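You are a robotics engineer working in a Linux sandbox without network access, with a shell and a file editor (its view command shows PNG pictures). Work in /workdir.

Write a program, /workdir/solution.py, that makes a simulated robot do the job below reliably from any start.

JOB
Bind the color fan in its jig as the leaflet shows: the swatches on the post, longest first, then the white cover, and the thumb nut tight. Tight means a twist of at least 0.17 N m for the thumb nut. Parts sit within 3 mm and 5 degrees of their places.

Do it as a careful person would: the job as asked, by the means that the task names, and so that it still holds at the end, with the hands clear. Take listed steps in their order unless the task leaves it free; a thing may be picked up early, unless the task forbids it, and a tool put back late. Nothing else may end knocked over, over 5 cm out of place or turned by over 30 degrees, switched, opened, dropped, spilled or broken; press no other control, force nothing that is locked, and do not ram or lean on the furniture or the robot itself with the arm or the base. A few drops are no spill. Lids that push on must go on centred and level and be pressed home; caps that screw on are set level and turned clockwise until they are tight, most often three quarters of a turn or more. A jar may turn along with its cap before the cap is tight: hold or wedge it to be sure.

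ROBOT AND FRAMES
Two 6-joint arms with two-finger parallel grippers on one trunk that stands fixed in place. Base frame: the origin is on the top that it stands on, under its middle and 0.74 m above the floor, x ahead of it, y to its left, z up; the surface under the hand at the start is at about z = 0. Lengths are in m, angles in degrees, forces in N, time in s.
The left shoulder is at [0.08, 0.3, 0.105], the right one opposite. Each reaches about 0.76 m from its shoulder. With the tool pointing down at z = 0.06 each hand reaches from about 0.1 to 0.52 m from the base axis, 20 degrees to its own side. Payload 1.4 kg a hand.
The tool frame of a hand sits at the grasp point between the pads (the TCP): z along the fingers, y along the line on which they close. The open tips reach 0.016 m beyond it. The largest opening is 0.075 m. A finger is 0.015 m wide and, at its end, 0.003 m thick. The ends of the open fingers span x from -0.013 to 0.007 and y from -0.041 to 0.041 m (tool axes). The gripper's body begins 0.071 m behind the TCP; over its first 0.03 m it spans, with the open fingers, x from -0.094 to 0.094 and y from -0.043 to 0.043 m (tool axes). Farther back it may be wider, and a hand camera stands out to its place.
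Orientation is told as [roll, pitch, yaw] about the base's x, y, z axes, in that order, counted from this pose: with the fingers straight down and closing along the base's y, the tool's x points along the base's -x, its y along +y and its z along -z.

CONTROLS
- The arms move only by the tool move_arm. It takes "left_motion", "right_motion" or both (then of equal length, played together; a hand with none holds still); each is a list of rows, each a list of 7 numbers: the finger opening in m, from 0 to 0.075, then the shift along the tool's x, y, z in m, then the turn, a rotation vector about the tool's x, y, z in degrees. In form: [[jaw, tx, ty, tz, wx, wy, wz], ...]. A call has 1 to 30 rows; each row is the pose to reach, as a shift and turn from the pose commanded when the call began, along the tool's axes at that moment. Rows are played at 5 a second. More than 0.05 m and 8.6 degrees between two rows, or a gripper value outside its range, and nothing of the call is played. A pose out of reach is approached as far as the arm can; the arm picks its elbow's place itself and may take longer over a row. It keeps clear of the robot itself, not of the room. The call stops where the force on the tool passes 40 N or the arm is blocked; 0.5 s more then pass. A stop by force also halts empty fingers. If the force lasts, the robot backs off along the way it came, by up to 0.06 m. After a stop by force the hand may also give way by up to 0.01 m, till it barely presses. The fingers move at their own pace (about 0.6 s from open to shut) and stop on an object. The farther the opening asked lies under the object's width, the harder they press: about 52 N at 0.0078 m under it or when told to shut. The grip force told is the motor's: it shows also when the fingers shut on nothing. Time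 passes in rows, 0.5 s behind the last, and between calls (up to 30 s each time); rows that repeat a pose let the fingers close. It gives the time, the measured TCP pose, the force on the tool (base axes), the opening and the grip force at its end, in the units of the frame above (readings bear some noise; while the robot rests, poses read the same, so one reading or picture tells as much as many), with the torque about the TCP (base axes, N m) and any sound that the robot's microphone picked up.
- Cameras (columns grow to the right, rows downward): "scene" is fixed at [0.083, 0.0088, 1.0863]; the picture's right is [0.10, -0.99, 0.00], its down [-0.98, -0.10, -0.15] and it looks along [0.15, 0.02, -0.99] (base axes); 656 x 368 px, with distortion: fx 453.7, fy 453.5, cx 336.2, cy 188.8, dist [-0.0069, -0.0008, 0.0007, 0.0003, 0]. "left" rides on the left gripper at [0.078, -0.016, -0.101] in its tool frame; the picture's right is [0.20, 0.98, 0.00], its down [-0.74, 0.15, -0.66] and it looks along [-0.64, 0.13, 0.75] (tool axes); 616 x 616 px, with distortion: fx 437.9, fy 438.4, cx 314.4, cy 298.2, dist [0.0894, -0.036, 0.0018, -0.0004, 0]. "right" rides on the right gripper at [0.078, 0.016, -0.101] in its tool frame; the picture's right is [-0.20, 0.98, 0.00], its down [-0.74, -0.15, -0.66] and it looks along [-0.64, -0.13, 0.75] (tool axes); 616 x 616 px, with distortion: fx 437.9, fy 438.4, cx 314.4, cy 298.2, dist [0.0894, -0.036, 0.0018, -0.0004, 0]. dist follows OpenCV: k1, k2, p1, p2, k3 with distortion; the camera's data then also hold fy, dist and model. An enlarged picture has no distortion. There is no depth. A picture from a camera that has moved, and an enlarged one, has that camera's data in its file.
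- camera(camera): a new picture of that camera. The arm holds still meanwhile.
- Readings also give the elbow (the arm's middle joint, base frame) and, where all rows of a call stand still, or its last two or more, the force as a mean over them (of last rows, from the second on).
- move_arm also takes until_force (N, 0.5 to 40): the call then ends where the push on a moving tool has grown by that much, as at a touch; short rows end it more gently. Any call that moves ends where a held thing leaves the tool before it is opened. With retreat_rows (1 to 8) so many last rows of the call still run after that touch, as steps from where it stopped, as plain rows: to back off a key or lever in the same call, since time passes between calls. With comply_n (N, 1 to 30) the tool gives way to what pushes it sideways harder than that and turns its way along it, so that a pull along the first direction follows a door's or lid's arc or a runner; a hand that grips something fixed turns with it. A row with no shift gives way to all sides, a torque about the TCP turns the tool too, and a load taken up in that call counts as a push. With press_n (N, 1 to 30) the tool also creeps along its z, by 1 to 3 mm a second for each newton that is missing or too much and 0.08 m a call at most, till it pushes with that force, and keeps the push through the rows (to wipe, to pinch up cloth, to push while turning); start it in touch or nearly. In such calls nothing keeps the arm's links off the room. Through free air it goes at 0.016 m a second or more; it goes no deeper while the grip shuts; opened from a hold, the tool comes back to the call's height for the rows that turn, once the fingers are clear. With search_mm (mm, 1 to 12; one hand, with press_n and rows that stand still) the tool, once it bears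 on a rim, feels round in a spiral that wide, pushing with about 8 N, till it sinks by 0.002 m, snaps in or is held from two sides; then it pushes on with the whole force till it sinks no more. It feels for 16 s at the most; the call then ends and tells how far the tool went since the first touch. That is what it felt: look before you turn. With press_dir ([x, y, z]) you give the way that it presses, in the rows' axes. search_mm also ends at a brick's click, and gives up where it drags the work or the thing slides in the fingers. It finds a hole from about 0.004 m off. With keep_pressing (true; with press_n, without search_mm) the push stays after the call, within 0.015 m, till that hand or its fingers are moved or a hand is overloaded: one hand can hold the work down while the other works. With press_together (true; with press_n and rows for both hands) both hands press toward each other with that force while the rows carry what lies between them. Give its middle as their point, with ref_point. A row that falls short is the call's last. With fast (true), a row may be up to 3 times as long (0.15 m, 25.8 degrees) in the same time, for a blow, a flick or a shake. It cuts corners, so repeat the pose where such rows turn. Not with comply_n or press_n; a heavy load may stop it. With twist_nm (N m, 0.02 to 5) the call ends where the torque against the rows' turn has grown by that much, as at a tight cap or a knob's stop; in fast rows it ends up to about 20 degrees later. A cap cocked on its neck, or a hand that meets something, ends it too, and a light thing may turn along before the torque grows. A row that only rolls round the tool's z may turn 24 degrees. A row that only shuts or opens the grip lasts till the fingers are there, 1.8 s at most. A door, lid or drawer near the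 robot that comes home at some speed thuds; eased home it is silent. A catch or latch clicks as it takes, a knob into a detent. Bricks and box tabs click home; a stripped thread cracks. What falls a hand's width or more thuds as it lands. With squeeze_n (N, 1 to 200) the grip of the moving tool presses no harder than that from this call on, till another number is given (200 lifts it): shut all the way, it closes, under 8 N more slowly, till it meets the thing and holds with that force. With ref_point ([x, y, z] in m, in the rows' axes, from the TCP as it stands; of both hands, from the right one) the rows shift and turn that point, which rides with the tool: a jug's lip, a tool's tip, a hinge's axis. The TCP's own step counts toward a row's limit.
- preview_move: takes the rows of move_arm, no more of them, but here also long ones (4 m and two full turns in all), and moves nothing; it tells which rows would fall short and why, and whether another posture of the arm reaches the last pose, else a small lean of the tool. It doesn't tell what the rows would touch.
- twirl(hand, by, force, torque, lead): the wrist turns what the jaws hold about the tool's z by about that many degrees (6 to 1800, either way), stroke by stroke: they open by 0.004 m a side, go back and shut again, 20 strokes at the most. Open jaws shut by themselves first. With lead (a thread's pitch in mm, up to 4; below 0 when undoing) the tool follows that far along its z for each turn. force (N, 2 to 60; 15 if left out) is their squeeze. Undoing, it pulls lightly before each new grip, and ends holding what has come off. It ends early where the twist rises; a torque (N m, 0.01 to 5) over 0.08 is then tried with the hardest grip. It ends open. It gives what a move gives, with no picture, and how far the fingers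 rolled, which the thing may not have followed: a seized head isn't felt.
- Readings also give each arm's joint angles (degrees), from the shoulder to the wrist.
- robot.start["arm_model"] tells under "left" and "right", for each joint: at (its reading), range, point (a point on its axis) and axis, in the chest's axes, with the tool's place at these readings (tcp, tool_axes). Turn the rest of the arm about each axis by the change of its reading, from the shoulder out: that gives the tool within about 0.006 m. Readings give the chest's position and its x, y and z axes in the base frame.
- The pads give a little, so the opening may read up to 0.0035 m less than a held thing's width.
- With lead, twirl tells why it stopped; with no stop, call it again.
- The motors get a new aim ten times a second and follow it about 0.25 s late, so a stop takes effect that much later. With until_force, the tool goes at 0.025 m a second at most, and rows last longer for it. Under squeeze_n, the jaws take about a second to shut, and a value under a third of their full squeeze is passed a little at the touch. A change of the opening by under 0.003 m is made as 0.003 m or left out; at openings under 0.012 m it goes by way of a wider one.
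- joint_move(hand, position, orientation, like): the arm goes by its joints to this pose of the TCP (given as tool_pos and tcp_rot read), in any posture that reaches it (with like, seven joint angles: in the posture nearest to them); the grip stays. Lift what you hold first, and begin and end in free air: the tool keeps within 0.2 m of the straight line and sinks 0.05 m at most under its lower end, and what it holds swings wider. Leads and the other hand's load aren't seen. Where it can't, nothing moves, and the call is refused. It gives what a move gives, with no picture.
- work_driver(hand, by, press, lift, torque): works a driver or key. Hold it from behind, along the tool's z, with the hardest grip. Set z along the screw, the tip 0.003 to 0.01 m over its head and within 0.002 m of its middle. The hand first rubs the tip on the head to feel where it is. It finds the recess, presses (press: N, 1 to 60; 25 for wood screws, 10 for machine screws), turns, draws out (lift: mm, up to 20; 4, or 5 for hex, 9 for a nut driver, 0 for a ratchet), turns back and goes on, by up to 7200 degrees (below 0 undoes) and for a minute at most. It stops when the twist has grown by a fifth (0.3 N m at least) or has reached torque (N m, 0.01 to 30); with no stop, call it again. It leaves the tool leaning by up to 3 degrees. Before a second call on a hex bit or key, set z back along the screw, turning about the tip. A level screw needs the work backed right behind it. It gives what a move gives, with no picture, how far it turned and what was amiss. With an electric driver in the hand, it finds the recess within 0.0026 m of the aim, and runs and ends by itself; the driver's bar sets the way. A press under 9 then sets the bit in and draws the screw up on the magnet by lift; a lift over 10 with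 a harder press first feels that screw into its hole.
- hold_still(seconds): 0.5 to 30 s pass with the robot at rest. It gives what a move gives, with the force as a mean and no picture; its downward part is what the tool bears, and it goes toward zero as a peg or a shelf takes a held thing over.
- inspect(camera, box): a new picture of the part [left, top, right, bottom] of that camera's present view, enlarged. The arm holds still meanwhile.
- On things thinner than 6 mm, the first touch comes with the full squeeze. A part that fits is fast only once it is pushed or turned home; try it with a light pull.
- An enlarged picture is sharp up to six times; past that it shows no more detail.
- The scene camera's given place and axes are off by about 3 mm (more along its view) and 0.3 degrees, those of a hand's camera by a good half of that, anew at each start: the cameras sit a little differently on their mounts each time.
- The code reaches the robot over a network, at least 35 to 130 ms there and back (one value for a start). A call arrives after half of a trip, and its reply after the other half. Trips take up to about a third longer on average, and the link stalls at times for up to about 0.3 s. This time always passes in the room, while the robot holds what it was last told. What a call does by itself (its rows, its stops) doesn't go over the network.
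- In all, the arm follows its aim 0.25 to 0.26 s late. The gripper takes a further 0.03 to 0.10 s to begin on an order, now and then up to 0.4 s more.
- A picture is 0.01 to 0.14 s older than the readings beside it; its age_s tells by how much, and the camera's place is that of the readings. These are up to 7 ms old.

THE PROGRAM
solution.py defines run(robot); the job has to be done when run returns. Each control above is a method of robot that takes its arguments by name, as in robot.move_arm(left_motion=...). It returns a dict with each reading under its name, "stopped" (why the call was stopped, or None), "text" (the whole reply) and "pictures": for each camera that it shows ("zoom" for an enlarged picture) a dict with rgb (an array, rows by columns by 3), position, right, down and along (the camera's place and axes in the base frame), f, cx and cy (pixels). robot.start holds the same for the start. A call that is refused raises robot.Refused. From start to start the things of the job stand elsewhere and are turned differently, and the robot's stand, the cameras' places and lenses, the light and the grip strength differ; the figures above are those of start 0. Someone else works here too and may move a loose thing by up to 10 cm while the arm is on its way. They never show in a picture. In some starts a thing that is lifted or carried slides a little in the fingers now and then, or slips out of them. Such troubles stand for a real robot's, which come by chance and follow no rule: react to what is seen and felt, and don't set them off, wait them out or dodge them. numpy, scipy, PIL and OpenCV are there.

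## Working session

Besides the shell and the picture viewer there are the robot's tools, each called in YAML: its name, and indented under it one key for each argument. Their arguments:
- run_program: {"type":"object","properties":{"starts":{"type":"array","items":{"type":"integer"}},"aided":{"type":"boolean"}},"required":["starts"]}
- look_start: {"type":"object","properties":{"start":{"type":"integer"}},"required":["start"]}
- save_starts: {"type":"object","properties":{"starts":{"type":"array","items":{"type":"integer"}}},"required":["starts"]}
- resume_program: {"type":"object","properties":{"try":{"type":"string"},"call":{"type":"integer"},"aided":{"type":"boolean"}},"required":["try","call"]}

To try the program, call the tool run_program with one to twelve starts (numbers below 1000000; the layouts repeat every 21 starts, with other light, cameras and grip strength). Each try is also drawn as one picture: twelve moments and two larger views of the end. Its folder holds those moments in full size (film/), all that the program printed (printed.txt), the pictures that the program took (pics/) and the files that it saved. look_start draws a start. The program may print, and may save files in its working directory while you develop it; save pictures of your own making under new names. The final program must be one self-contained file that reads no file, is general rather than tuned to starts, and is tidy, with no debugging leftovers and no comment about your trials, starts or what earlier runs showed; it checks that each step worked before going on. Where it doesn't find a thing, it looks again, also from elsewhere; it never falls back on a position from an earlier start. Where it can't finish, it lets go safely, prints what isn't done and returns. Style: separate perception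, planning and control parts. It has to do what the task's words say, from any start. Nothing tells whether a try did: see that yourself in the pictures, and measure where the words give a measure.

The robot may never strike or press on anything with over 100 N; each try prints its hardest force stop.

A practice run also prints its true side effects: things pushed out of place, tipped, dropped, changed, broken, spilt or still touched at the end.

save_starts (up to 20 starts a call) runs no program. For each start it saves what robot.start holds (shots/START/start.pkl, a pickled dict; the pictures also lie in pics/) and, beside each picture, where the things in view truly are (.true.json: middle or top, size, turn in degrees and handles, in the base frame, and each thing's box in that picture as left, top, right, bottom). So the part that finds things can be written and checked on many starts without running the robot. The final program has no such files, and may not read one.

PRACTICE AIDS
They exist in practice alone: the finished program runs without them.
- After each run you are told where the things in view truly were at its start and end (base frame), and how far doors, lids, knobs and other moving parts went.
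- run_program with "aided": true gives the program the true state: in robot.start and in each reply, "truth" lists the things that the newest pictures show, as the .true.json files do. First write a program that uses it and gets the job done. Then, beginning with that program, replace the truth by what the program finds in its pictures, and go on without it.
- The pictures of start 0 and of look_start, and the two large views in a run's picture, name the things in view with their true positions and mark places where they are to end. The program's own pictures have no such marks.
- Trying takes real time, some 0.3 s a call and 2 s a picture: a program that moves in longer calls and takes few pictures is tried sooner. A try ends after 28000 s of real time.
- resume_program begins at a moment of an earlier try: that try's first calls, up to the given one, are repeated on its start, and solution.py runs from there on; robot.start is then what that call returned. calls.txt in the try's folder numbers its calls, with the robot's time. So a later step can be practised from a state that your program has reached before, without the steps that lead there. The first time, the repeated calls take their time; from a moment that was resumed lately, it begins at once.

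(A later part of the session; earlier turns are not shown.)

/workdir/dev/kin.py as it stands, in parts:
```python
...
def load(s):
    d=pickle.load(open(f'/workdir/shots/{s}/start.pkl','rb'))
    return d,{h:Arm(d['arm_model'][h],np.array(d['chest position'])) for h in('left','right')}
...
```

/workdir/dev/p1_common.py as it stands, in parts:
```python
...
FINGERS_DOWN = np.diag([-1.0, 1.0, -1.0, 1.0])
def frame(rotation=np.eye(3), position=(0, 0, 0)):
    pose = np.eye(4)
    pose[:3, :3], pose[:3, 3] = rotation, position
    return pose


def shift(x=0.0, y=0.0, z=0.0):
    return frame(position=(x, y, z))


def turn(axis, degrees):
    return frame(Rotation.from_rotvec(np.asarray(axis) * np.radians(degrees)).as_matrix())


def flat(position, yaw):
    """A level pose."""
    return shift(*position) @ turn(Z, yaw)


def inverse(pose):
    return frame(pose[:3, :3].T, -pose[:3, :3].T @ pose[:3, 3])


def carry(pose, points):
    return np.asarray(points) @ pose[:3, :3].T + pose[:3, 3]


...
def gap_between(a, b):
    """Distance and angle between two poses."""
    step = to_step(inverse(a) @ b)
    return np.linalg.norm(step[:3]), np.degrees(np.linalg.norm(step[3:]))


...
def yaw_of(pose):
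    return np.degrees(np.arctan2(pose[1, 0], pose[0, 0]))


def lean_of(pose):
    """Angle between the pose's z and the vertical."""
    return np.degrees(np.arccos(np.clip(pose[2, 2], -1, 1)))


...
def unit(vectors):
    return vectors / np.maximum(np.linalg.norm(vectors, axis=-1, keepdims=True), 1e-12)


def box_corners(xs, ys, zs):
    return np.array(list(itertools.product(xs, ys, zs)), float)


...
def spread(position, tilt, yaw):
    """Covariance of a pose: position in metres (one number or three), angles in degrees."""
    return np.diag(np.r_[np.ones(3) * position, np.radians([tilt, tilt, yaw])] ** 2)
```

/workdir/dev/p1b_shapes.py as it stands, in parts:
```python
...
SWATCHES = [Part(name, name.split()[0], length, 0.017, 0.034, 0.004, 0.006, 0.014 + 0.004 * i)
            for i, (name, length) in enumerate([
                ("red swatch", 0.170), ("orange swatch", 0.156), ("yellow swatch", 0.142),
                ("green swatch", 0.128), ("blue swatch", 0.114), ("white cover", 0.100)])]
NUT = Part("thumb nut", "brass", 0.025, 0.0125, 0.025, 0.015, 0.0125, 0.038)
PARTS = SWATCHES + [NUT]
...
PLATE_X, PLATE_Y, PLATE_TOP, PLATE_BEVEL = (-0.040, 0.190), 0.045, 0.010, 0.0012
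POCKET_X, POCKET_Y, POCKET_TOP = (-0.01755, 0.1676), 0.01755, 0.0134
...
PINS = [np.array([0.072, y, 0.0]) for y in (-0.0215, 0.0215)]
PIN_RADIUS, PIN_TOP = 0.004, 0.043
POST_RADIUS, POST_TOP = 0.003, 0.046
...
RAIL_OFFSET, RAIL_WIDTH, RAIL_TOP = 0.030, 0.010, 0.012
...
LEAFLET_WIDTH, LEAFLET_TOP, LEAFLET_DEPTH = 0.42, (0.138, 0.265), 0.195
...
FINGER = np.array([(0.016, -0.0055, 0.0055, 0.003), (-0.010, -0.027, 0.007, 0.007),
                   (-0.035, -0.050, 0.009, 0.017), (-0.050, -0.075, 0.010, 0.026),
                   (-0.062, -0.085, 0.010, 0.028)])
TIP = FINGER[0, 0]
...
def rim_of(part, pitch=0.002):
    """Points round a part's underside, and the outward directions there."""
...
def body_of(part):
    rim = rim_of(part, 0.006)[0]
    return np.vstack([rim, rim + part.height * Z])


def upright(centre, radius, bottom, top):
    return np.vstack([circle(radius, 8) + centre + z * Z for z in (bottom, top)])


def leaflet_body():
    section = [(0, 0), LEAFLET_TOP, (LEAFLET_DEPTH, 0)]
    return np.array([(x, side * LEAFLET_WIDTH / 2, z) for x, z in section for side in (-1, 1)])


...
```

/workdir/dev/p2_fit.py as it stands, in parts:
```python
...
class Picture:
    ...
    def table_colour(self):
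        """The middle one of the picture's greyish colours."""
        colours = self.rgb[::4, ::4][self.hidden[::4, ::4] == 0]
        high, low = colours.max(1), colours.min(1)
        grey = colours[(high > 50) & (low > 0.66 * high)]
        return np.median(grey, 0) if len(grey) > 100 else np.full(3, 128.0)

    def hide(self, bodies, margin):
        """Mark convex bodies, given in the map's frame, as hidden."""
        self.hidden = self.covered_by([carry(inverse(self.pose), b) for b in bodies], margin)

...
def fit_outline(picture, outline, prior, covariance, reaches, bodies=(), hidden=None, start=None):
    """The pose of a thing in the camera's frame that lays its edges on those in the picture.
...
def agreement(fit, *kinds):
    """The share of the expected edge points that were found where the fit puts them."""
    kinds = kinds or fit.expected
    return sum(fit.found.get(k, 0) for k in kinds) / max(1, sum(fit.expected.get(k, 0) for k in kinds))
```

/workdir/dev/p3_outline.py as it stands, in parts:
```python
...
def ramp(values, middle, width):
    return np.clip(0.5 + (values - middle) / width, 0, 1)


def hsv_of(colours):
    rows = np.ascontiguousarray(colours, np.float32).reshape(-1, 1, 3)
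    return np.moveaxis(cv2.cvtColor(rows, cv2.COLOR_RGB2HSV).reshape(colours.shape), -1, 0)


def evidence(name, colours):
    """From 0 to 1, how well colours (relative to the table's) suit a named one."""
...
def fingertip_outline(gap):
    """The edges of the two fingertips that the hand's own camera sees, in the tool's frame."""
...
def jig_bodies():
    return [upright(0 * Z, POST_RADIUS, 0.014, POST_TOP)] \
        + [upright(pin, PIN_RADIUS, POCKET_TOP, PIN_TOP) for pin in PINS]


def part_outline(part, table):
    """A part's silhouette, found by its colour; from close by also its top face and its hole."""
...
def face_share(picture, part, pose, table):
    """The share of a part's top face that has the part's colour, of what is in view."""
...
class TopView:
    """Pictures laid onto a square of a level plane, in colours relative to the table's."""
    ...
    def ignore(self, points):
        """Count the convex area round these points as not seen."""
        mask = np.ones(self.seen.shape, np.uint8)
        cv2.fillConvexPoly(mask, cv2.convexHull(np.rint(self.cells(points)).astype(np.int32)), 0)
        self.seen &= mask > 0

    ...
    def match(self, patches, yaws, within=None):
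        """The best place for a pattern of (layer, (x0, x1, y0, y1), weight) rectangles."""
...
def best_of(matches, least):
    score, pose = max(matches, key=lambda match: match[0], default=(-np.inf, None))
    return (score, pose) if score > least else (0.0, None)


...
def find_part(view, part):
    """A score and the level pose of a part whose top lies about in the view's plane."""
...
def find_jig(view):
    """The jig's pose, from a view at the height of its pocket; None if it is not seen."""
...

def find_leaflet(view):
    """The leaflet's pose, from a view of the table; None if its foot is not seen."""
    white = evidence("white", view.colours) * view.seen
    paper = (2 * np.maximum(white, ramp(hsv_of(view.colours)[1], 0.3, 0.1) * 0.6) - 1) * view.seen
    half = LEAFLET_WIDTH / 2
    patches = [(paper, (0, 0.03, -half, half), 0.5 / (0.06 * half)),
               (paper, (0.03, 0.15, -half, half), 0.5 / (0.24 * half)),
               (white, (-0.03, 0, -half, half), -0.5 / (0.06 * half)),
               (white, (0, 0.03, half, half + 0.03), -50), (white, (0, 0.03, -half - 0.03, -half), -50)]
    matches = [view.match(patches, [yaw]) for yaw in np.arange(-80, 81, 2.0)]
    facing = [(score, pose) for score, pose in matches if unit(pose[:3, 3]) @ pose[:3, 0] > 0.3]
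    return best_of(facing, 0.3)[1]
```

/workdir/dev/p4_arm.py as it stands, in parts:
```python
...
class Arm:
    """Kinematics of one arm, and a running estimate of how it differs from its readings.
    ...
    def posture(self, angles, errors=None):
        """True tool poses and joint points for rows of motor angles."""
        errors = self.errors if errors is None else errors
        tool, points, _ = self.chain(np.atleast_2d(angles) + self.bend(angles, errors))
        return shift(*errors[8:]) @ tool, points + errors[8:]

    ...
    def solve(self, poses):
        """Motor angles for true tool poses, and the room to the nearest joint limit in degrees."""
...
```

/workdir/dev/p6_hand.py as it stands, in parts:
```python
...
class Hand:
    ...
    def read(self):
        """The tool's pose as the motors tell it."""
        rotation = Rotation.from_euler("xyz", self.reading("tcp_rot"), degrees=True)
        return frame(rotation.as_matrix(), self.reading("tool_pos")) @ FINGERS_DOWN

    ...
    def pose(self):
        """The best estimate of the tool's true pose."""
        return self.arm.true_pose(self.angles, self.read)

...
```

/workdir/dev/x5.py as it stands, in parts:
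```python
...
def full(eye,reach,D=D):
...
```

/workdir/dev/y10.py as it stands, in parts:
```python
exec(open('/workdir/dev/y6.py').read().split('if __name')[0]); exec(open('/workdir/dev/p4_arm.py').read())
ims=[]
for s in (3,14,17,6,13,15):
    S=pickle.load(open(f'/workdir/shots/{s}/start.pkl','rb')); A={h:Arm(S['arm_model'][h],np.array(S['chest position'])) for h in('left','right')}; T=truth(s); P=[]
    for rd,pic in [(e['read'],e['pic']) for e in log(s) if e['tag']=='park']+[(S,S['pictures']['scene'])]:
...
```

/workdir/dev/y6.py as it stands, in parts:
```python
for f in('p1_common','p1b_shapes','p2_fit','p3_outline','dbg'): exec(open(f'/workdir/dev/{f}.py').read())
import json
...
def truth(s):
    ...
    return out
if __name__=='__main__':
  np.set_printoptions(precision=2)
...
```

View /workdir/m.png

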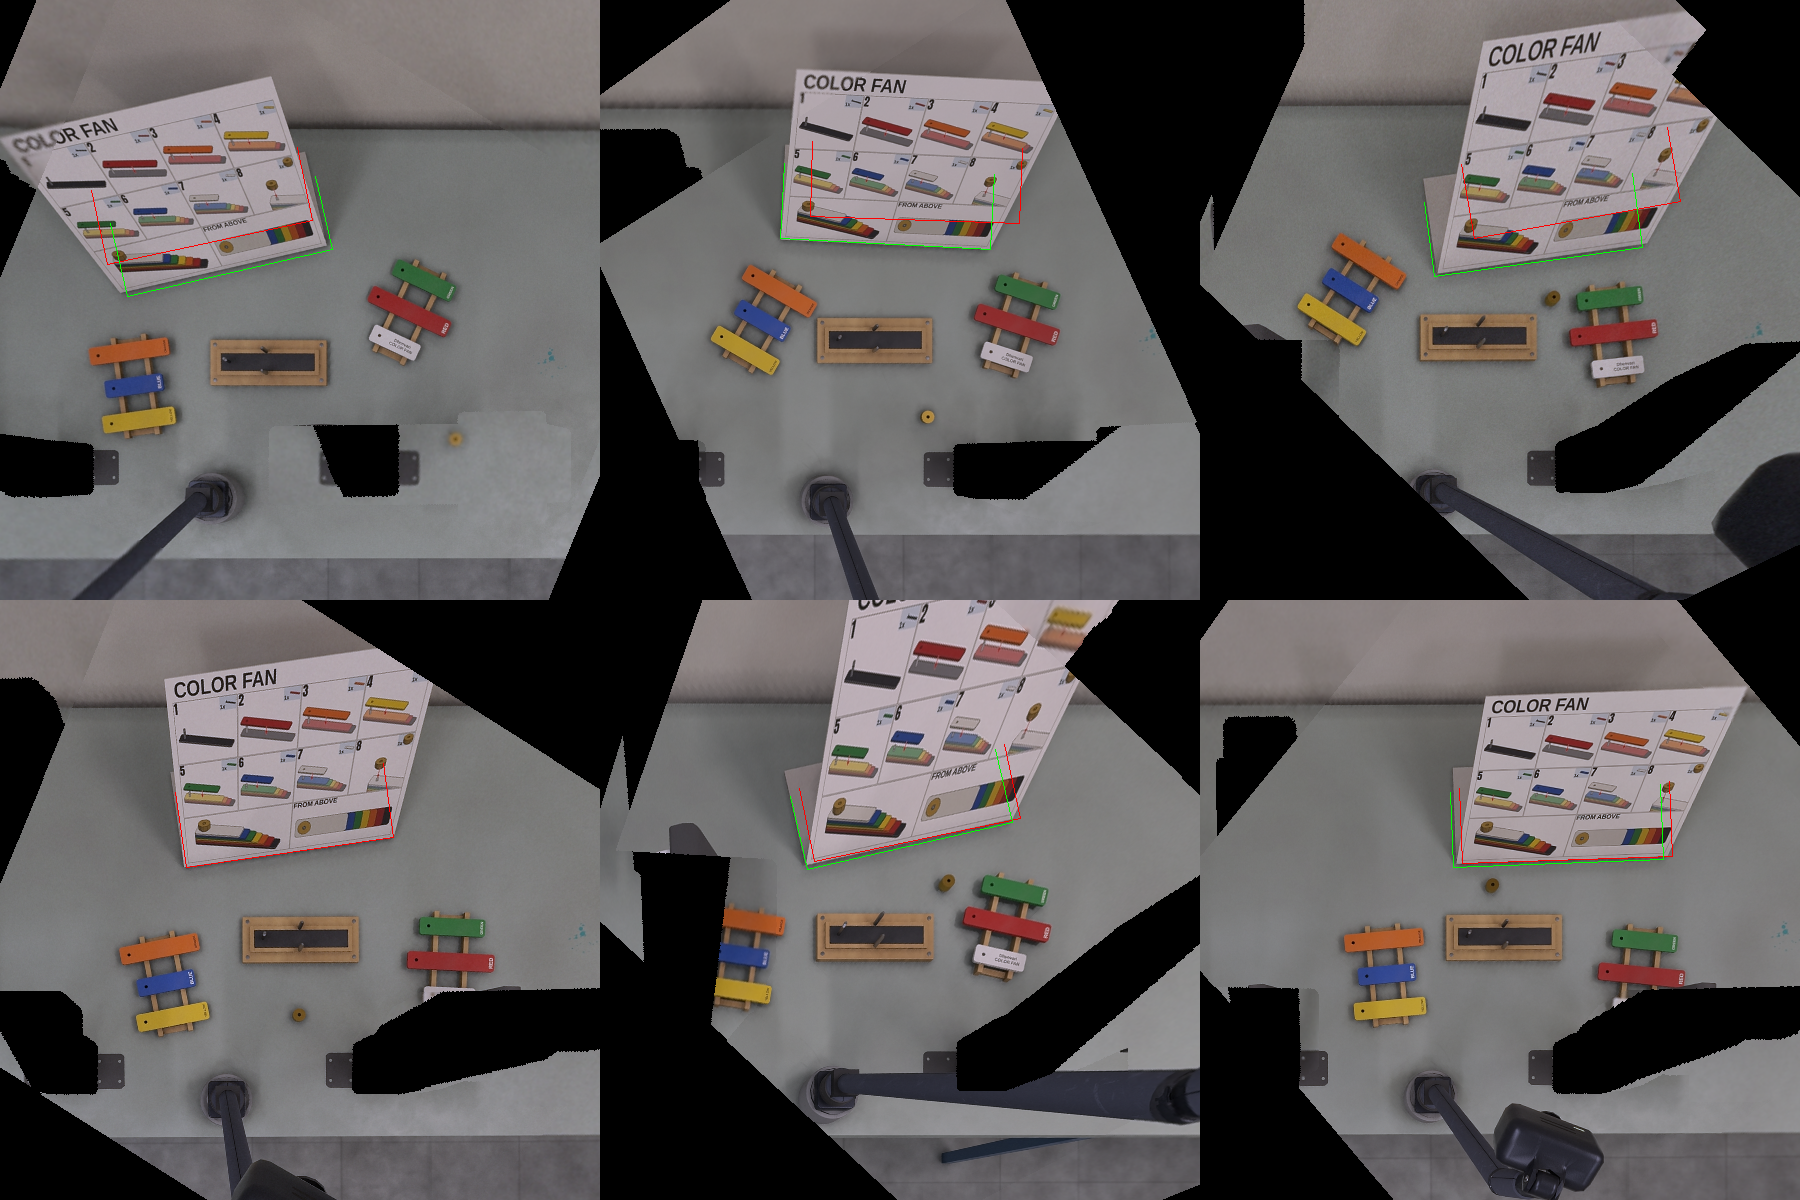

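```bash
cd /workdir; python - <<'E'
s=open('dev/p3_outline.py').read()
a=s.index('def find_leaflet'); s=s[:a]+'''def find_leaflet(view):
    """The leaflet's pose, from a view of the table; None if its foot is not seen."""
    white = evidence("white", view.colours) * view.seen
    paper = (2 * np.maximum(white, ramp(hsv_of(view.colours)[1], 0.3, 0.1) * 0.8) - 1) * view.seen
    half = LEAFLET_WIDTH / 2
    patches = [(paper, (0, 0.02, -half, half), 0.4), (paper, (0.02, 0.15, -half, half), 0.3),
               (paper, (-0.02, 0, -half, half), -0.3), (white, (-0.10, -0.02, -half, half), -1.0),
               (white, (0, 0.02, half, half + 0.03), -0.06), (white, (0, 0.02, -half - 0.03, -half), -0.06)]
    patches = [(layer, (x0, x1, y0, y1), weight / (x1 - x0) / (y1 - y0))
               for layer, (x0, x1, y0, y1), weight in patches]
    matches = [view.match(patches, [yaw]) for yaw in np.arange(-80, 81, 2.0)]
    facing = [(score, pose) for score, pose in matches if unit(pose[:3, 3]) @ pose[:3, 0] > 0.3]
    return best_of(facing, 0.4)[1]


'''
open('dev/p3_outline.py','w').write(s)
E
python dev/y8.py 2>&1 | cut -c1-210
```

```text
 0 L  -1  -8    1 J   5  -5   -0 1.08/-0.09 |0.93   5  -2    0 |0.91   4  -7   -0 |0.95   6  -6   -0 |0.92   5  -2    0 |0.90   6  -5   -0 |0.83   7  -2    0 |0.90   4   5 -171 2s
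 1 L  -2   4   -1 J  -7  -5   -0 1.33/-0.09 |0.92  -7  -3   -0 |0.94  -6  -1   -0 |0.95  -6  -2    1 |0.90  -8  -4   -0 |0.88  -4  -0   -0 |0.80  -7  -3   -0 |0.90   1  -5  165 2s
 2 L   3   5    0 J  -2  -1   -0 1.21/-0.03 |0.93  -3  -0   -0 |0.91  -3   1   -0 |0.95  -3  -0   -0 |0.92  -1  -1   -0 |0.90  -3   2   -0 |0.78  -1  -1   -0 |0.92   1   0   -5 1s
 3 L   9  13    1 J  -7   3   -0 1.46/-0.05 |0.93  -9  -0   -0 |0.95 -10   5   -0 |0.97  -9   5   -0 |0.91  -9  -1   -0 |0.90 -10   5   -0 |0.85  -9  -1   -0 |0.00      -       2s
 4 L   3  -6    1 J  -1  -1   -0 1.13/-0.02 |0.92   2   1   -0 |0.92   1   0   -0 |0.95   2   1   -1 |0.91   2   0   -0 |0.88   0   0   -0 |0.84   3  -0   -0 |0.93   1  -0   82 1s
 5 L   4   4    1 J  -6  -1   -0 1.34/-0.04 |0.92  -6  -4   -0 |0.95  -5   3    0 |0.96  -4   3    0 |0.91  -6  -4   -0 |0.89  -2   3    0 |0.87  -5  -3   -0 |0.94   5   2 -130 2s
 6 L True J  -2  -4   -0 1.76/-0.05 |0.94   2   0   -0 |0.95  -1  -3   -0 |0.95   0  -4   -0 |0.91   2  -0   -0 |0.91  -0  -3   -0 |0.31  68   1 -179 |0.89  -2  -1   26 2s
 7 L   9 -12    0 J  -5   1    1 0.50/-0.05 |0.92  -6   6   -0 |0.96  -5   1    1 |0.48  -3  -0    2 |0.91  -5   6   -0 |0.91  -3   2    1 |0.86  -3   7   -0 |0.92   1  -4 -109 1s
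 8 L   6  -4    0 J  -6   3   -0 1.17/-0.04 |0.93  -6   2   -0 |0.92  -3   8   -1 |0.94  -3   7   -1 |0.91  -5   1   -0 |0.91  -2   6   -0 |0.78  -5   2   -0 |0.87  -6   1  120 1s
 9 L  11  11   -1 J  -7   4   -0 1.39/-0.07 |0.91  -9   4   -0 |0.95  -8   8   -1 |0.97  -7   6   -0 |0.89  -8   3   -0 |0.89  -8   7   -1 |0.88 -10   4   -0 |0.93   4   7  -31 1s
10 L   1   1   -1 J   1  -4   -0 1.54/-0.07 |0.93  -0  -1   -0 |0.94   1  -2   -0 |0.97   2  -2   -0 |0.91  -2  -2   -0 |0.91   1  -2   -0 |0.82   0  -2   -0 |0.87   3   1 -174 2s
11 L   2  -3    0 J   0  -2   -0 1.20/-0.09 |0.91   1  -3   -0 |0.94   1   0   -0 |0.97   1  -1   -0 |0.90   1  -3   -0 |0.89  -0  -1   -0 |0.88   1  -2   -0 |0.94   2  -1   70 2s
12 L   8  -0    1 J  -2   3   -0 1.27/-0.04 |0.92  -1   4   -1 |0.96  -3   6   -0 |0.96  -2   6   -0 |0.90  -1   5   -1 |0.91  -3   6   -0 |0.00      -       |0.94   0   6   57 2s
13 L   6  -2   -1 J  -7  -2   -0 0.35/-0.07 |0.91  -4   1   -0 |0.75  -3   2   -0 |0.73  -4   1   -0 |0.89  -4  -1    1 |0.76  -4   1   -0 |0.88  -1   1   -0 |0.91  -5  -3  114 2s
14 L  -2  -4    1 J  -2  -4   -0 1.23/-0.11 |0.92  -3  -4   -0 |0.93   1  -2   -0 |0.95   1  -2   -0 |0.90  -4  -4   -0 |0.89   1  -1   -0 |0.82  -3  -2   -0 |0.89  -2   2   27 1s
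15 L   6 -14    0 J   4   1   -0 1.65/-0.09 |0.93   7   5   -0 |0.95   7   1    0 |0.96   8   1    0 |0.91   7   4   -0 |0.92   8   2    0 |0.34 -326 -264 -174 |0.90   6   1   72 2s
16 L   0  -8    0 J -14  -3   -0 1.08/-0.00 |0.91 -12  -3   -0 |0.97  -9  -0    0 |0.00      -       |0.90 -11  -3   -0 |0.91  -9  -1    1 |0.56  -7  -2   -0 |0.91  -9   9   32 2s
17 L   7 -19    0 J   2  -1   -0 0.86/-0.01 |0.93   3   2   -0 |0.97   3   2    1 |0.96   4   2    1 |0.91   4   1    1 |0.90   2   4   -0 |0.83   7   3   -0 |0.88   3   0   73 1s
18 L  -0   9   -1 J  -6  -2   -0 1.44/-0.02 |0.94  -4  -3   -0 |0.94  -4   4   -1 |0.95  -5   4   -1 |0.92  -5  -3   -0 |0.91  -5   4   -1 |0.81  -5  -2   -0 |0.91   1   6  -64 2s
19 L   5   3    0 J   3   3   -0 1.32/-0.10 |0.91   2   2   -0 |0.89   1   5   -0 |0.94   4   4   -0 |0.90   1   3   -0 |0.88   3   3   -0 |0.78   4   3   -0 |0.88   3   1   53 2s
```

```bash
cd /workdir; cat > dev/p3b_map.py <<'E'
# --------------------------------------------------------------------------------------
# Perception: measuring things with a hand's camera
# --------------------------------------------------------------------------------------

COARSE = (0.008, 0.005, 0.003, 0.002, 0.001, 0.001)
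FINE = (0.003, 0.002, 0.001, 0.0007)


def measure_mount(picture, mount, gap):
    """The camera's true pose in the tool's frame, from an enlarged picture of the fingertips."""
    fit = fit_outline(picture, fingertip_outline(gap), inverse(mount), spread(0.0015, 0.03, 0.03),
                      (0.004, 0.002, 0.001, 0.0005))
    return inverse(fit.pose) if agreement(fit) > 0.6 else mount


def measure_part(picture, part, guess, covariance, reaches=FINE, hidden=None):
    """Fit a part near a guess. Both poses are in the map's frame."""
    outline = part_outline(part, picture.table_colour())
    fit = fit_outline(picture, outline, inverse(picture.pose) @ guess, covariance, reaches, hidden=hidden)
    return fit._replace(pose=picture.pose @ fit.pose)


def is_plain(picture, part, fit):
    """Whether the picture bears out a fit: the sides, an end and the colour between them."""
    colour = face_share(picture, part, inverse(picture.pose) @ fit.pose, picture.table_colour())
    return agreement(fit, "side") > 0.55 and agreement(fit, "end") > 0.5 and colour > 0.6


def measure_jig(picture, guess, covariance, stack, reaches=FINE, hidden=None):
    """Fit the jig near a guess; None if too little of it is seen there."""
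    bodies = jig_bodies() + [body_of(part) + part.seat * Z for part in stack]
    fit = fit_outline(picture, jig_outline, inverse(picture.pose) @ guess, covariance, reaches,
                      bodies, hidden)
    if agreement(fit) < 0.6 or sum(fit.found.values()) < 25:
        return None
    return fit._replace(pose=picture.pose @ fit.pose)


# --------------------------------------------------------------------------------------
# Perception: the map
# --------------------------------------------------------------------------------------

class Map:
    """Where the things were last seen."""

    def __init__(self):
        self.jig = self.leaflet = None
        self.loose = {}   # parts that are not on the post yet, with their poses
        self.rests = {}   # the poses in which swatches lay on the drying rests
        self.stack = []   # parts on the post

    def hide_leaflet(self, picture):
        if self.leaflet is not None:
            picture.hide([carry(self.leaflet, leaflet_body())], 0.01)

    def read_overview(self, pictures):
        """Take in pictures of the scene camera; where they overlap, the earlier ones count."""
        tables = [np.median([picture.table_colour() for picture in pictures], 0)] * len(pictures)
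        if self.leaflet is None:
            self.leaflet = find_leaflet(TopView(pictures, tables, (0.3, 0, 0), 0.8, 0.005))
        for picture in pictures:
            self.hide_leaflet(picture)
        self.read_view(TopView(pictures, tables, (0.3, 0, 0.015), 0.8, 0.0015))

    def read_picture(self, picture):
        """Take in a picture of a hand's camera."""
        self.hide_leaflet(picture)
        eye, ray = picture.pose[:3, 3], picture.pose[:3, 2]
        centre = eye + ray * eye[2] / max(-ray[2], 0.7)
        self.read_view(TopView([picture], [picture.table_colour()], (*centre[:2], 0.015), 0.3, 0.0015))

    def read_view(self, view):
        if self.jig is None:
            self.jig = find_jig(view)
        for part in PARTS:
            if part in self.stack:
                continue
            score, pose = self.match(view, part)
            if score > 0.6:
                self.loose[part] = shift(z=(0 if part is NUT else RAIL_TOP) - pose[2, 3]) @ pose
                if part is not NUT:
                    self.rests.setdefault(part, self.loose[part])

    def match(self, view, part):
        """find_part; the search for the nut leaves out the swatches, whose colours are like brass."""
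        if part is NUT:
            bound = [(swatch, self.jig) for swatch in self.stack if swatch.colour in ("orange", "yellow")]
            for swatch, pose in [*self.loose.items(), *bound]:
                if swatch is not NUT:
                    points, outward = rim_of(swatch)
                    view.ignore(carry(pose, points + 0.004 * outward))
        return find_part(view, part)

    def locate(self, picture, part):
        """Look for a part round its last place, lying at any height or leaning. Gives a Fit or None."""
        self.hide_leaflet(picture)
        last = self.loose[part]
        centre = carry(last, (part.length / 2 - part.back, 0, 0))
        fits = []
        for height in (last[2, 3], 0.0, 0.014, 0.028, 0.042):
            view = TopView([picture], [picture.table_colour()],
                           (*centre[:2], height + part.height), 0.18, 0.0012)
            pose = self.match(view, part)[1]
            if pose is not None:
                fit = measure_part(picture, part, pose, spread(0.008, 8, 4), COARSE)
                if is_plain(picture, part, fit):
                    fits.append(fit)
                    if agreement(fit) > 0.85:
                        break
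        return max(fits, key=agreement, default=None)

    def note_part(self, part, pose):
        """Keep a measured pose. Tells whether the part lies flat on the table or on a rest."""
        height = carry(pose, (part.length / 2 - part.back, 0, 0))[2]
        support = RAIL_TOP if height > RAIL_TOP / 2 and part is not NUT else 0.0
        lies_flat = lean_of(pose) < (12 if part is NUT else 4) and abs(height - support) < 0.007
        self.loose[part] = flat((*pose[:2, 3], support), yaw_of(pose)) if lies_flat else pose
        if lies_flat and support:
            self.rests[part] = self.loose[part]
        return lies_flat


E
cat > dev/p5_plan.py <<'E'
# --------------------------------------------------------------------------------------
# Planning: grasps, places and routes
# --------------------------------------------------------------------------------------

Box = namedtuple("Box", "inverse half")
Grasp = namedtuple("Grasp", "pose depth cost")      # the tool's pose in the part's frame
Plan = namedtuple("Plan", "side grasp spot")        # no spot: the part goes onto the post

FOLDED = np.radians([0.0, -12, 112, 78, 90, 0])
PARKED = FOLDED + np.radians([-90, 0, 0, 0, 0, 0])
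HOVER = 0.072                                       # the fingertips' height over the table, on the way
ABOVE_POST = POST_TOP + 0.012


def box(pose, xs, ys, zs):
    limits = np.array([xs, ys, zs], float)
    return Box(inverse(pose @ shift(*limits.mean(1))), np.ptp(limits, axis=1) / 2)


def part_box(part, pose):
    return box(pose, (-part.back, part.length - part.back), (-part.width / 2, part.width / 2), (0, part.height))


def opening_for(part):
    return part.width + 0.016


def hand_spheres(gap):
    """Rows of x, y, z and radius, in the tool's frame, that fill the hand."""
    rows = [(x, y, -0.084, 0.027) for x in (-0.076, -0.044, -0.012) for y in (-0.03, 0, 0.03)]
    rows += [(-0.044, 0, z, 0.045) for z in (-0.12, -0.16)]
    rows += [(0.085, y, -0.109, 0.028) for y in (-0.016, 0.016)] + [(0.04, 0, -0.115, 0.025)]
    for z in (0.0145, 0.011, 0.006, 0.0, -0.008, -0.018, -0.03, -0.045, -0.06):
        x0, x1, thick = (np.interp(-z, -FINGER[:, 0], FINGER[:, k]) for k in (1, 2, 3))
        for x in np.linspace(x0 + thick / 2, x1 - thick / 2, 4):
            rows += [(x, side * (gap + thick) / 2, z, thick / 2) for side in (-1, 1)]
    return np.array(rows)


def grasp_pose(x, heading, pitch, roll, depth):
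    """The tool with its fingertips at x of the part, the lowest of them `depth` under it.

    With no heading the camera is on the side of the hole; pitch lowers the camera.
    """
    rotation = turn(Z, heading) @ turn(Y, -pitch) @ turn(X, roll) @ FINGERS_DOWN
    lowest = carry(rotation, box_corners(FINGER[0, 1:3], (0,), (0,)))[:, 2].min()
    return shift(x, 0, -depth - lowest) @ rotation @ shift(z=-TIP)


def grasps_of(part, for_post):
    """Ways to hold a part. Those for the post keep the hole in view and the hand nearly upright."""
    if part is NUT:
        return [Grasp(grasp_pose(0, heading, pitch, 0, -0.004), -0.004, abs(pitch) / 20)
                for heading in range(0, 360, 15) for pitch in ((0,) if for_post else (-25, 0, 15, 30, 40))]
    grasps = []
    for heading, pitch, roll, x, depth in itertools.product(
            (0, 180), (-20, -10, 0, 10, 20, 30, 40), (0,) if for_post else (-14, 0, 14),
            np.arange(0, 0.056, 0.005), (0.0025, 0.0)):
        if depth or not roll:
            cost = (pitch / 25) ** 2 + abs(roll) / 5 + abs(x - (0.035 if heading else 0.015)) / 0.04
            grasps.append(Grasp(grasp_pose(x, heading, pitch, roll, depth), depth, cost + (not depth)))
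    return grasps


def release_height(part, grasp):
    """The height on the post at which the fingertips are just clear of what lies below."""
    return part.seat + max(grasp.depth, 0) + 0.001


class Planner:
    """Chooses grasps and routes that keep the arms off the things on the map."""

    def __init__(self, world, arms):
        self.world, self.arms = world, arms

    def obstacles(self, side, without=None):
        world, origin = self.world, np.eye(4)
        boxes = [box(origin, (-2, 2), (-2, 2), (-1, 0)), box(origin, (-0.06, 0.06), (-0.06, 0.06), (0, 1))]
        for name, arm in self.arms.items():
            reach, top = (0.045, 0.1) if name == side else (0.11, 0.45)
            boxes.append(box(shift(*arm.base), (-reach, reach), (-reach, reach), (0, top)))
        if world.leaflet is not None:
            board = world.leaflet @ turn(Y, np.degrees(np.arctan2(*LEAFLET_TOP)))
            half = LEAFLET_WIDTH / 2 + 0.02
            boxes.append(box(board, (-0.008, 0.1), (-half, half), (0, np.hypot(*LEAFLET_TOP) + 0.01)))
        if world.jig is not None:
            rim = POCKET_Y + 0.007
            boxes += [box(world.jig, PLATE_X, (-PLATE_Y, PLATE_Y), (0, PLATE_TOP)),
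                      box(world.jig, np.add(POCKET_X, (-0.007, 0.007)), (-rim, rim), (0, SWATCHES[0].seat))]
            boxes += [box(world.jig @ shift(*at), (-radius, radius), (-radius, radius), (0, top))
                      for at, radius, top in [(0 * Z, POST_RADIUS, POST_TOP)]
                      + [(pin, PIN_RADIUS, PIN_TOP) for pin in PINS]]
            boxes += [part_box(part, world.jig @ shift(z=part.seat)) for part in world.stack]
        for part, pose in world.rests.items():
            for x in part.length / 2 - part.back + np.array([-RAIL_OFFSET, RAIL_OFFSET]):
                boxes.append(box(pose, (x - RAIL_WIDTH / 2, x + RAIL_WIDTH / 2), (-0.036, 0.036), (-RAIL_TOP, 0)))
        return boxes + [part_box(part, pose) for part, pose in world.loose.items() if part is not without]

    def clearances(self, side, angles, spheres, boxes):
        """The gap between the arm and each box, for each row of joint angles."""
        tools, joints = self.arms[side].posture(angles)
        shares = np.linspace(0, 1, 5)[:, None]
        forearm = joints[:, None, 2] * (1 - shares) + joints[:, None, 3] * shares
        hand = spheres[:, :3] @ tools[:, :3, :3].transpose(0, 2, 1) + tools[:, None, :3, 3]
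        centres = np.concatenate([hand, forearm, joints[:, 4:5]], 1)
        radii = np.r_[spheres[:, 3], np.full(6, 0.05)]
        return np.array([(distances(centres, obstacle) - radii).min(1) for obstacle in boxes]).T

    def costs(self, side, part, tools, rise):
        """How awkward it is to work at each tool pose and to rise from it; infinite where it can't be."""
        arm = self.arms[side]
        angles, room = arm.solve(tools)
        room = np.minimum(room, arm.solve(shift(z=rise) @ tools)[1])
        costs = np.full(len(tools), np.inf)
        reached = room > 2.5
        if reached.any():
            gaps = np.minimum(*[self.clearances(side, angles[reached], hand_spheres(gap), self.obstacles(side, part))
                                for gap in (part.width, opening_for(part))])
            crowding = np.clip(1 - gaps / 0.003, 0, None).sum(1) + np.clip(1 - room[reached] / 12, 0, None) * 3
            costs[reached] = np.where(gaps.min(1) > -0.001, crowding, np.inf)
        return costs

    def costs_at(self, side, part, pose, grasps):
        return self.costs(side, part, np.array([pose @ grasp.pose for grasp in grasps]), 0.015)

    def costs_at_post(self, side, part, grasps):
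        seats = np.array([self.world.jig @ shift(z=release_height(part, g)) @ g.pose for g in grasps])
        costs = self.costs(side, part, seats, ABOVE_POST - part.seat)
        if part is NUT:
            costs[:] = costs.min()
        return costs + [grasp.cost for grasp in grasps]

    def choose(self, part):
        """The best way to bring a part to the post: at once, or by way of a spot on the table."""
        pose = self.world.loose[part]
        grasps = grasps_of(part, True)
        at_post = {side: self.costs_at_post(side, part, grasps) for side in self.arms}
        cost, side, grasp = self.cheapest(part, pose, grasps, at_post)
        if np.isfinite(cost):
            return Plan(side, grasp, None)
        fetches = grasps_of(part, False)
        at_start = {side: self.costs_at(side, part, pose, fetches) + [g.cost for g in fetches] for side in self.arms}
        plans = []
        for spot in self.free_spots(part):
            onward = self.cheapest(part, spot, grasps, at_post)[0]
            if np.isfinite(onward):
                cost, side, grasp = self.cheapest(part, spot, fetches, at_start, setting_down=True)
                if np.isfinite(cost):
                    plans.append((cost + onward + 3 * gap_between(pose, spot)[0], Plan(side, grasp, spot)))
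                    if len(plans) >= 12:
                        break
        return min(plans, key=lambda plan: plan[0])[1] if plans else None

    def cheapest(self, part, pose, grasps, other_costs, setting_down=False):
        """The hand and grasp with the least cost at `pose` and at the other end of the way."""
        best = (np.inf, None, None)
        for side, others in other_costs.items():
            usable = [i for i in np.argsort(others)[:120] if np.isfinite(others[i])]
            if usable:
                raised = [grasps[i]._replace(pose=shift(z=setting_down * drop_of(grasps[i])) @ grasps[i].pose)
                          for i in usable]
                costs = others[usable] + self.costs_at(side, part, pose, raised)
                if costs.min() < best[0]:
                    best = (costs.min(), side, grasps[usable[costs.argmin()]])
        return best

    def free_spots(self, part):
        """Poses on the bare table between the things, those near the jig and in line with it first."""
        world = self.world
        known = [arm.base for arm in self.arms.values()] + [world.jig[:3, 3]]
        known += [pose[:3, 3] for pose in world.rests.values()]
        if world.leaflet is not None:
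            known += list(carry(world.leaflet, leaflet_body()))
        hull = cv2.convexHull(np.array(known, np.float32)[:, :2].copy())
        boxes = [obstacle for side in self.arms for obstacle in self.obstacles(side, part)[1:]]
        rim = rim_of(part, 0.012)[0]
        spots = []
        for x, y, yaw in itertools.product(np.arange(0.12, 0.6, 0.03), np.arange(-0.6, 0.6, 0.03),
                                           (0,) if part is NUT else range(-90, 91, 30)):
            spots.append(flat((x, y, 0), yaw_of(world.jig) + yaw))
        spots = np.array(spots)
        outlines = rim @ spots[:, :3, :3].transpose(0, 2, 1) + spots[:, None, :3, 3] + 0.002 * Z
        free = np.min([distances(outlines, obstacle).min(1) for obstacle in boxes], 0) > 0.025
        spots = [spot for spot, outline in zip(spots[free], outlines[free])
                 if all(cv2.pointPolygonTest(hull, point[:2].tolist(), False) > 0 for point in outline[::3])]
        return sorted(spots, key=lambda spot: gap_between(spot, world.jig)[0] + gap_between(spot, world.jig)[1] / 900)

    def hover(self, side, tool, height=HOVER):
        """Joint angles over a tool pose; what is out of reach straight up is made up by the shoulder."""
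        arm = self.arms[side]
        rise = max(height - carry(tool, TIP * Z)[2], 0.02)
        shares = np.linspace(1, 0, 6)
        angles, room = arm.solve([shift(z=share * rise) @ tool for share in shares])
        best = np.argmax(np.minimum(room, 2) + 1e-3 * shares)
        angles[best, 1] -= (1 - shares[best]) * rise / np.hypot(*(tool[:2, 3] - arm.base[:2]))
        return angles[best]

    def route(self, side, start, goal, spheres, without=None):
        """Joint angles to pass through: the straight way if it is clear, else a higher one. None if none is."""
        def raised(angles, degrees):
            return angles - np.radians([0, degrees, 0, 0, 0, 0])

        def folded(angles, degrees):
            return raised(np.r_[angles[0], FOLDED[1:5], angles[5]], degrees)

        boxes = self.obstacles(side, without)
        needed = np.minimum(self.clearances(side, [start, goal], spheres, boxes).min(0) - 0.002, 0.02)
        routes = [[goal]] + [[via(start, degrees), via(goal, degrees), goal]
                             for via, degrees in ((raised, 5), (raised, 12), (folded, 0), (raised, 25), (folded, 20))]
        for route in routes:
            path = np.vstack([np.linspace(a, b, int(np.abs(b - a).max() / 0.03) + 2)
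                              for a, b in zip([start, *route], route)])
            if (self.clearances(side, path, spheres, boxes) > needed).all():
                return route
        return None


def distances(points, obstacle):
    """Signed distances from points to a box."""
    beyond = np.abs(carry(obstacle.inverse, points)) - obstacle.half
    return np.linalg.norm(np.maximum(beyond, 0), axis=-1) + np.minimum(beyond.max(-1), 0)


def drop_of(grasp):
    """How far over the table a part is let go, so that the fingertips stay off it."""
    tips = carry(grasp.pose, box_corners(FINGER[0, 1:3], (-0.025, 0.025), (TIP,)))
    return max(0.0, 0.001 - tips[:, 2].min())


E
cat > dev/z1.py <<'E'
exec(open('/workdir/dev/y6.py').read().split('if __name')[0])
for f in('p3b_map','p4_arm','p5_plan'): exec(open(f'/workdir/dev/{f}.py').read())
import time
def desc(g):
    R=g.pose; tip=carry(R,TIP*Z); head=np.degrees(np.arctan2(-R[1,1]*0+R[0,1],R[1,1])); 
    return 'x%3.0f h%4.0f p%3.0f r%3.0f d%.1f'%(tip[0]*1e3,head,-np.degrees(np.arcsin(R[2,0])),np.degrees(np.arcsin(R[2,1])),g.depth*1e3)
def world(s):
    T=truth(s); W=Map(); W.jig=T['jig']; W.leaflet=T['leaflet']@turn(Z,90)@shift(-0.096) if 'leaflet' in T else None
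    for p in PARTS:
        if p.name in T:
            W.loose[p]=T[p.name]
            if p is not NUT: W.rests[p]=T[p.name]
    S=pickle.load(open(f'/workdir/shots/{s}/start.pkl','rb')); A={h:Arm(S['arm_model'][h],np.array(S['chest position'])) for h in('left','right')}
    return W,Planner(W,A)
if __name__=='__main__':
  for s in map(int,sys.argv[1:]):
    W,P=world(s); o='%2d'%s; t0=time.time()
    for p in PARTS:
        if p not in W.loose: o+=' | ?'; W.stack.append(p); continue
        o+=' |'
        for k in range(2):
            pl=P.choose(p)
            if pl is None: o+=' NONE'; break
            o+=' '+pl.side[0]+' '+desc(pl.grasp)
            if pl.spot is None: break
            o+=' -> (%.2f %.2f %d)'%(*pl.spot[:2,3],yaw_of(pl.spot)); W.loose[p]=pl.spot
        del W.loose[p]; W.stack.append(p)
    print(o.replace(' r  0','').replace(' r -0','').replace(' d2.5','').replace('  ',' '),'%.0fs'%(time.time()-t0),flush=True)
E
python dev/z1.py 0 1 2 3 4 5 6 7 8 9 > o1.txt 2>&1 & python dev/z1.py 10 11 12 13 14 15 16 17 18 19 > o2.txt 2>&1; wait; cat o1.txt o2.txt
```

```text
 0 | r x 20 h-180 p -0 | l x 15 h  0 p 10 | l x 5 h  0 p 10 | r x 35 h-180 p -0 | r x 35 h-180 p 10 | r x 35 h-180 p -0 | r x 0 h-120 p -0 d-4.0 2s
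 1 | r x 20 h-180 p -0 | l x 15 h  0 p 10 | l x 5 h  0 p 10 | r x 35 h-180 p -0 | l x 25 h  0 p 10 | r x 35 h-180 p -0 | l x 0 h -90 p -0 d-4.0 2s
 2 | r x 20 h-180 p -0 | l x 15 h  0 p 10 | l x 10 h  0 p 10 | r x 35 h-180 p -0 | l x 25 h  0 p 10 | r x 35 h-180 p -0 | r x 0 h 75 p -0 d-4.0 2s
 3 | r x 20 h-180 p -0 | l x 15 h  0 p 10 | l x 5 h  0 p -0 | r x 35 h-180 p -0 | l x 25 h  0 p 10 | r x 35 h-180 p -0 | r x 0 h  0 p -0 d-4.0 2s
 4 | r x 20 h-180 p -0 | l x 15 h  0 p 10 | l x 40 h  0 p -0 | r x 35 h-180 p -0 | l x 40 h  0 p 10 | r x 35 h-180 p -0 | r x 0 h -60 p -0 d-4.0 2s
 5 | r x 15 h  0 p 10 | r x 15 h  0 p 10 | r x 40 h-180 p 10 | r x 35 h -2 p 10 r 14 -> (0.33 -0.24 -45) r x 15 h  0 p -0 d0.0 | r x 35 h-180 p -0 | r x 20 h  0 p -0 | NONE 6s
 6 | r x 20 h-180 p -0 | l x 10 h  0 p 10 | r x 40 h-180 p 20 | r x 35 h-180 p -0 | r x 40 h-180 p 10 | r x 25 h-180 p-10 | r x 0 h  0 p -0 d-4.0 2s
 7 | r x 20 h-180 p -0 | l x 15 h  0 p 10 | l x 10 h  0 p 10 | r x 35 h-180 p -0 | l x 25 h  0 p 10 | r x 35 h-180 p -0 | l x 0 h -90 p -0 d-4.0 2s
 8 | r x 20 h-180 p -0 | l x 10 h  0 p 10 | r x 40 h-180 p 10 | r x 35 h-180 p -0 | r x 35 h-180 p 20 | r x 35 h-180 p -0 | r x 0 h -60 p -0 d-4.0 2s
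 9 | r x 15 h  0 p -0 | r x 55 h-180 p -0 | r x 45 h-180 p 30 -> (0.27 -0.18 -75) r x 35 h-180 p -0 d0.0 | r x 0 h  0 p 20 | r x 35 h-180 p -0 | r x 20 h  0 p -0 | r x 0 h  0 p -0 d-4.0 5s
10 | r x 20 h-180 p -0 | l x 5 h  0 p 10 | l x 5 h  0 p 10 | r x 35 h-180 p -0 | r x 35 h-180 p 20 | r x 35 h-180 p -0 | r x 0 h 120 p -0 d-4.0 2s
11 | r x 15 h  0 p 30 | r x 10 h-180 p-10 | r x 0 h-180 p -0 | r x 0 h -7 p 30 r 12 -> (0.39 -0.30 -45) r x 15 h  0 p -0 d0.0 | r x 35 h-180 p-20 | r x 20 h  0 p 20 | r x 0 h  0 p -0 d-4.0 4s
12 | r x 20 h-180 p -0 | l x 15 h  0 p 10 | l x 5 h  0 p 10 | r x 35 h-180 p -0 | r x 35 h-180 p 10 | r x 20 h-180 p -0 | l x 0 h -60 p -0 d-4.0 2s
13 | r x 20 h-180 p -0 | l x 15 h  0 p 10 | l x 10 h  0 p 10 | r x 35 h-180 p -0 | l x 25 h  0 p 10 | r x 35 h-180 p -0 | r x 0 h -15 p -0 d-4.0 2s
14 | r x 20 h-180 p -0 | l x 15 h  0 p 10 | l x 10 h  0 p 10 | r x 35 h-180 p -0 | l x 25 h  0 p 10 | r x 35 h-180 p -0 | r x 0 h  0 p -0 d-4.0 2s
15 | r x 20 h-180 p -0 | l x 10 h  0 p 10 | l x 5 h  0 p 10 | r x 35 h-180 p -0 | r x 35 h-180 p 10 | r x 35 h-180 p-10 | r x 0 h  0 p -0 d-4.0 2s
16 | r x 20 h-180 p -0 | l x 15 h  0 p 10 | l x 10 h  0 p 10 | r x 35 h-180 p -0 | l x 25 h  0 p 10 | r x 35 h-180 p -0 | r x 0 h  0 p -0 d-4.0 2s
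17 | r x 20 h-180 p -0 | l x 15 h  0 p 10 | l x 40 h  0 p 10 | r x 35 h-180 p -0 | l x 25 h  0 p 10 | r x 35 h-180 p -0 | r x 0 h  0 p -0 d-4.0 2s
18 | r x 15 h  0 p 30 | r x 10 h  0 p -0 | r x 40 h  0 p -0 | r x 5 h  0 p 40 -> (0.39 -0.30 -45) r x 15 h  0 p -0 d0.0 | r x 25 h  0 p -0 | r x 20 h  0 p 30 | r x 0 h  0 p -0 d-4.0 4s
19 | r x 0 h-180 p-10 | l x 5 h  0 p 10 | l x 5 h  0 p 10 | r x 35 h-180 p-10 | r x 35 h-180 p 10 | r x 40 h  0 p-20 | r x 0 h -60 p -0 d-4.0 2s
```

```bash
cd /workdir; cat > dev/z2.py <<'E'
exec(open('/workdir/dev/z1.py').read().split('if __name__')[0])
for s in range(20):
    W,P=world(s)
    if NUT in W.loose: n=W.loose[NUT][:3,3]; print(s,n.round(3),[np.hypot(*(n-a.base)[:2]).round(3) for a in P.arms.values()],carry(inverse(W.leaflet),n).round(3) if W.leaflet is not None else '')
W,P=world(5); pose=W.loose[NUT]
for pitch in (30,35,40,44,48,52):
  for d in (-0.004,-0.007):
    G=[Grasp(grasp_pose(0,h,pitch,0,d),d,0) for h in range(0,360,5)]
    for side in P.arms:
        tools=np.array([pose@g.pose for g in G]); a,room=P.arms[side].solve(tools); k=room.argmax()
        if room[k]>-20: print(pitch,d,side,room.max().round(1),np.degrees(a[k]).round(),P.clearances(side,a[k:k+1],hand_spheres(0.04),P.obstacles(side,NUT)).min().round(4))
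E
python dev/z2.py
```

```text
0 [ 0.456 -0.057  0.001] [np.float64(0.533), np.float64(0.464)] [-0.048 -0.033  0.001]
1 [ 0.132 -0.003  0.001] [np.float64(0.311), np.float64(0.306)] [-0.387  0.076  0.001]
2 [ 0.459 -0.017  0.   ] [np.float64(0.51), np.float64(0.489)] [-0.064  0.014  0.   ]
3 [ 0.117 -0.472  0.001] [np.float64(0.774), np.float64(0.181)] [-0.433 -0.375  0.001]
4 [ 0.115 -0.146  0.001] [np.float64(0.449), np.float64(0.163)] [-0.315 -0.209  0.001]
5 [ 0.709 -0.21   0.001] [np.float64(0.825), np.float64(0.655)] [ 0.031 -0.256  0.001]
6 [ 0.168 -0.145  0.001] [np.float64(0.458), np.float64(0.189)] 
7 [0.236 0.029 0.001] [np.float64(0.323), np.float64(0.373)] [-0.228  0.11   0.001]
8 [ 0.392 -0.018  0.001] [np.float64(0.46), np.float64(0.436)] [-0.146  0.189  0.001]
9 [ 0.333 -0.008  0.001] [np.float64(0.412), np.float64(0.4)] [-0.108  0.162  0.001]
10 [0.157 0.034 0.001] [np.float64(0.283), np.float64(0.348)] [-0.335  0.157  0.001]
11 [ 0.429 -0.07   0.001] [np.float64(0.522), np.float64(0.435)] [-0.053  0.184  0.001]
12 [0.386 0.018 0.001] [np.float64(0.431), np.float64(0.455)] [-0.079  0.139  0.001]
13 [ 0.423 -0.241  0.001] [np.float64(0.652), np.float64(0.368)] [-0.099 -0.05   0.001]
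14 [ 0.165 -0.204  0.001] [np.float64(0.515), np.float64(0.142)] [-0.342 -0.101  0.001]
15 [ 0.42  -0.126  0.001] [np.float64(0.558), np.float64(0.4)] [-0.048  0.142  0.001]
16 [ 0.175 -0.147  0.001] [np.float64(0.461), np.float64(0.192)] [-0.227  0.02   0.001]
17 [ 0.393 -0.246  0.001] [np.float64(0.64), np.float64(0.337)] [-0.085 -0.007  0.001]
18 [ 0.315 -0.159  0.001] [np.float64(0.525), np.float64(0.291)] [-0.253  0.092  0.001]
19 [ 0.25  -0.157  0.001] [np.float64(0.495), np.float64(0.238)] [-0.253  0.003  0.001]
44 -0.004 right 17.7 [ 8. 63. 40. 33. 88. -2.] -0.018
44 -0.007 right 17.0 [ 8. 63. 39. 34. 88. -2.] -0.0173
48 -0.004 right 30.9 [ 7. 58. 53. 21. 88. -2.] -0.0183
48 -0.007 right 30.5 [ 7. 58. 52. 22. 88. -2.] -0.0169
52 -0.004 right 40.4 [ 7. 54. 62. 11. 88. -2.] -0.0172
52 -0.007 right 40.1 [ 7. 54. 62. 12. 88. -2.] -0.0161
```

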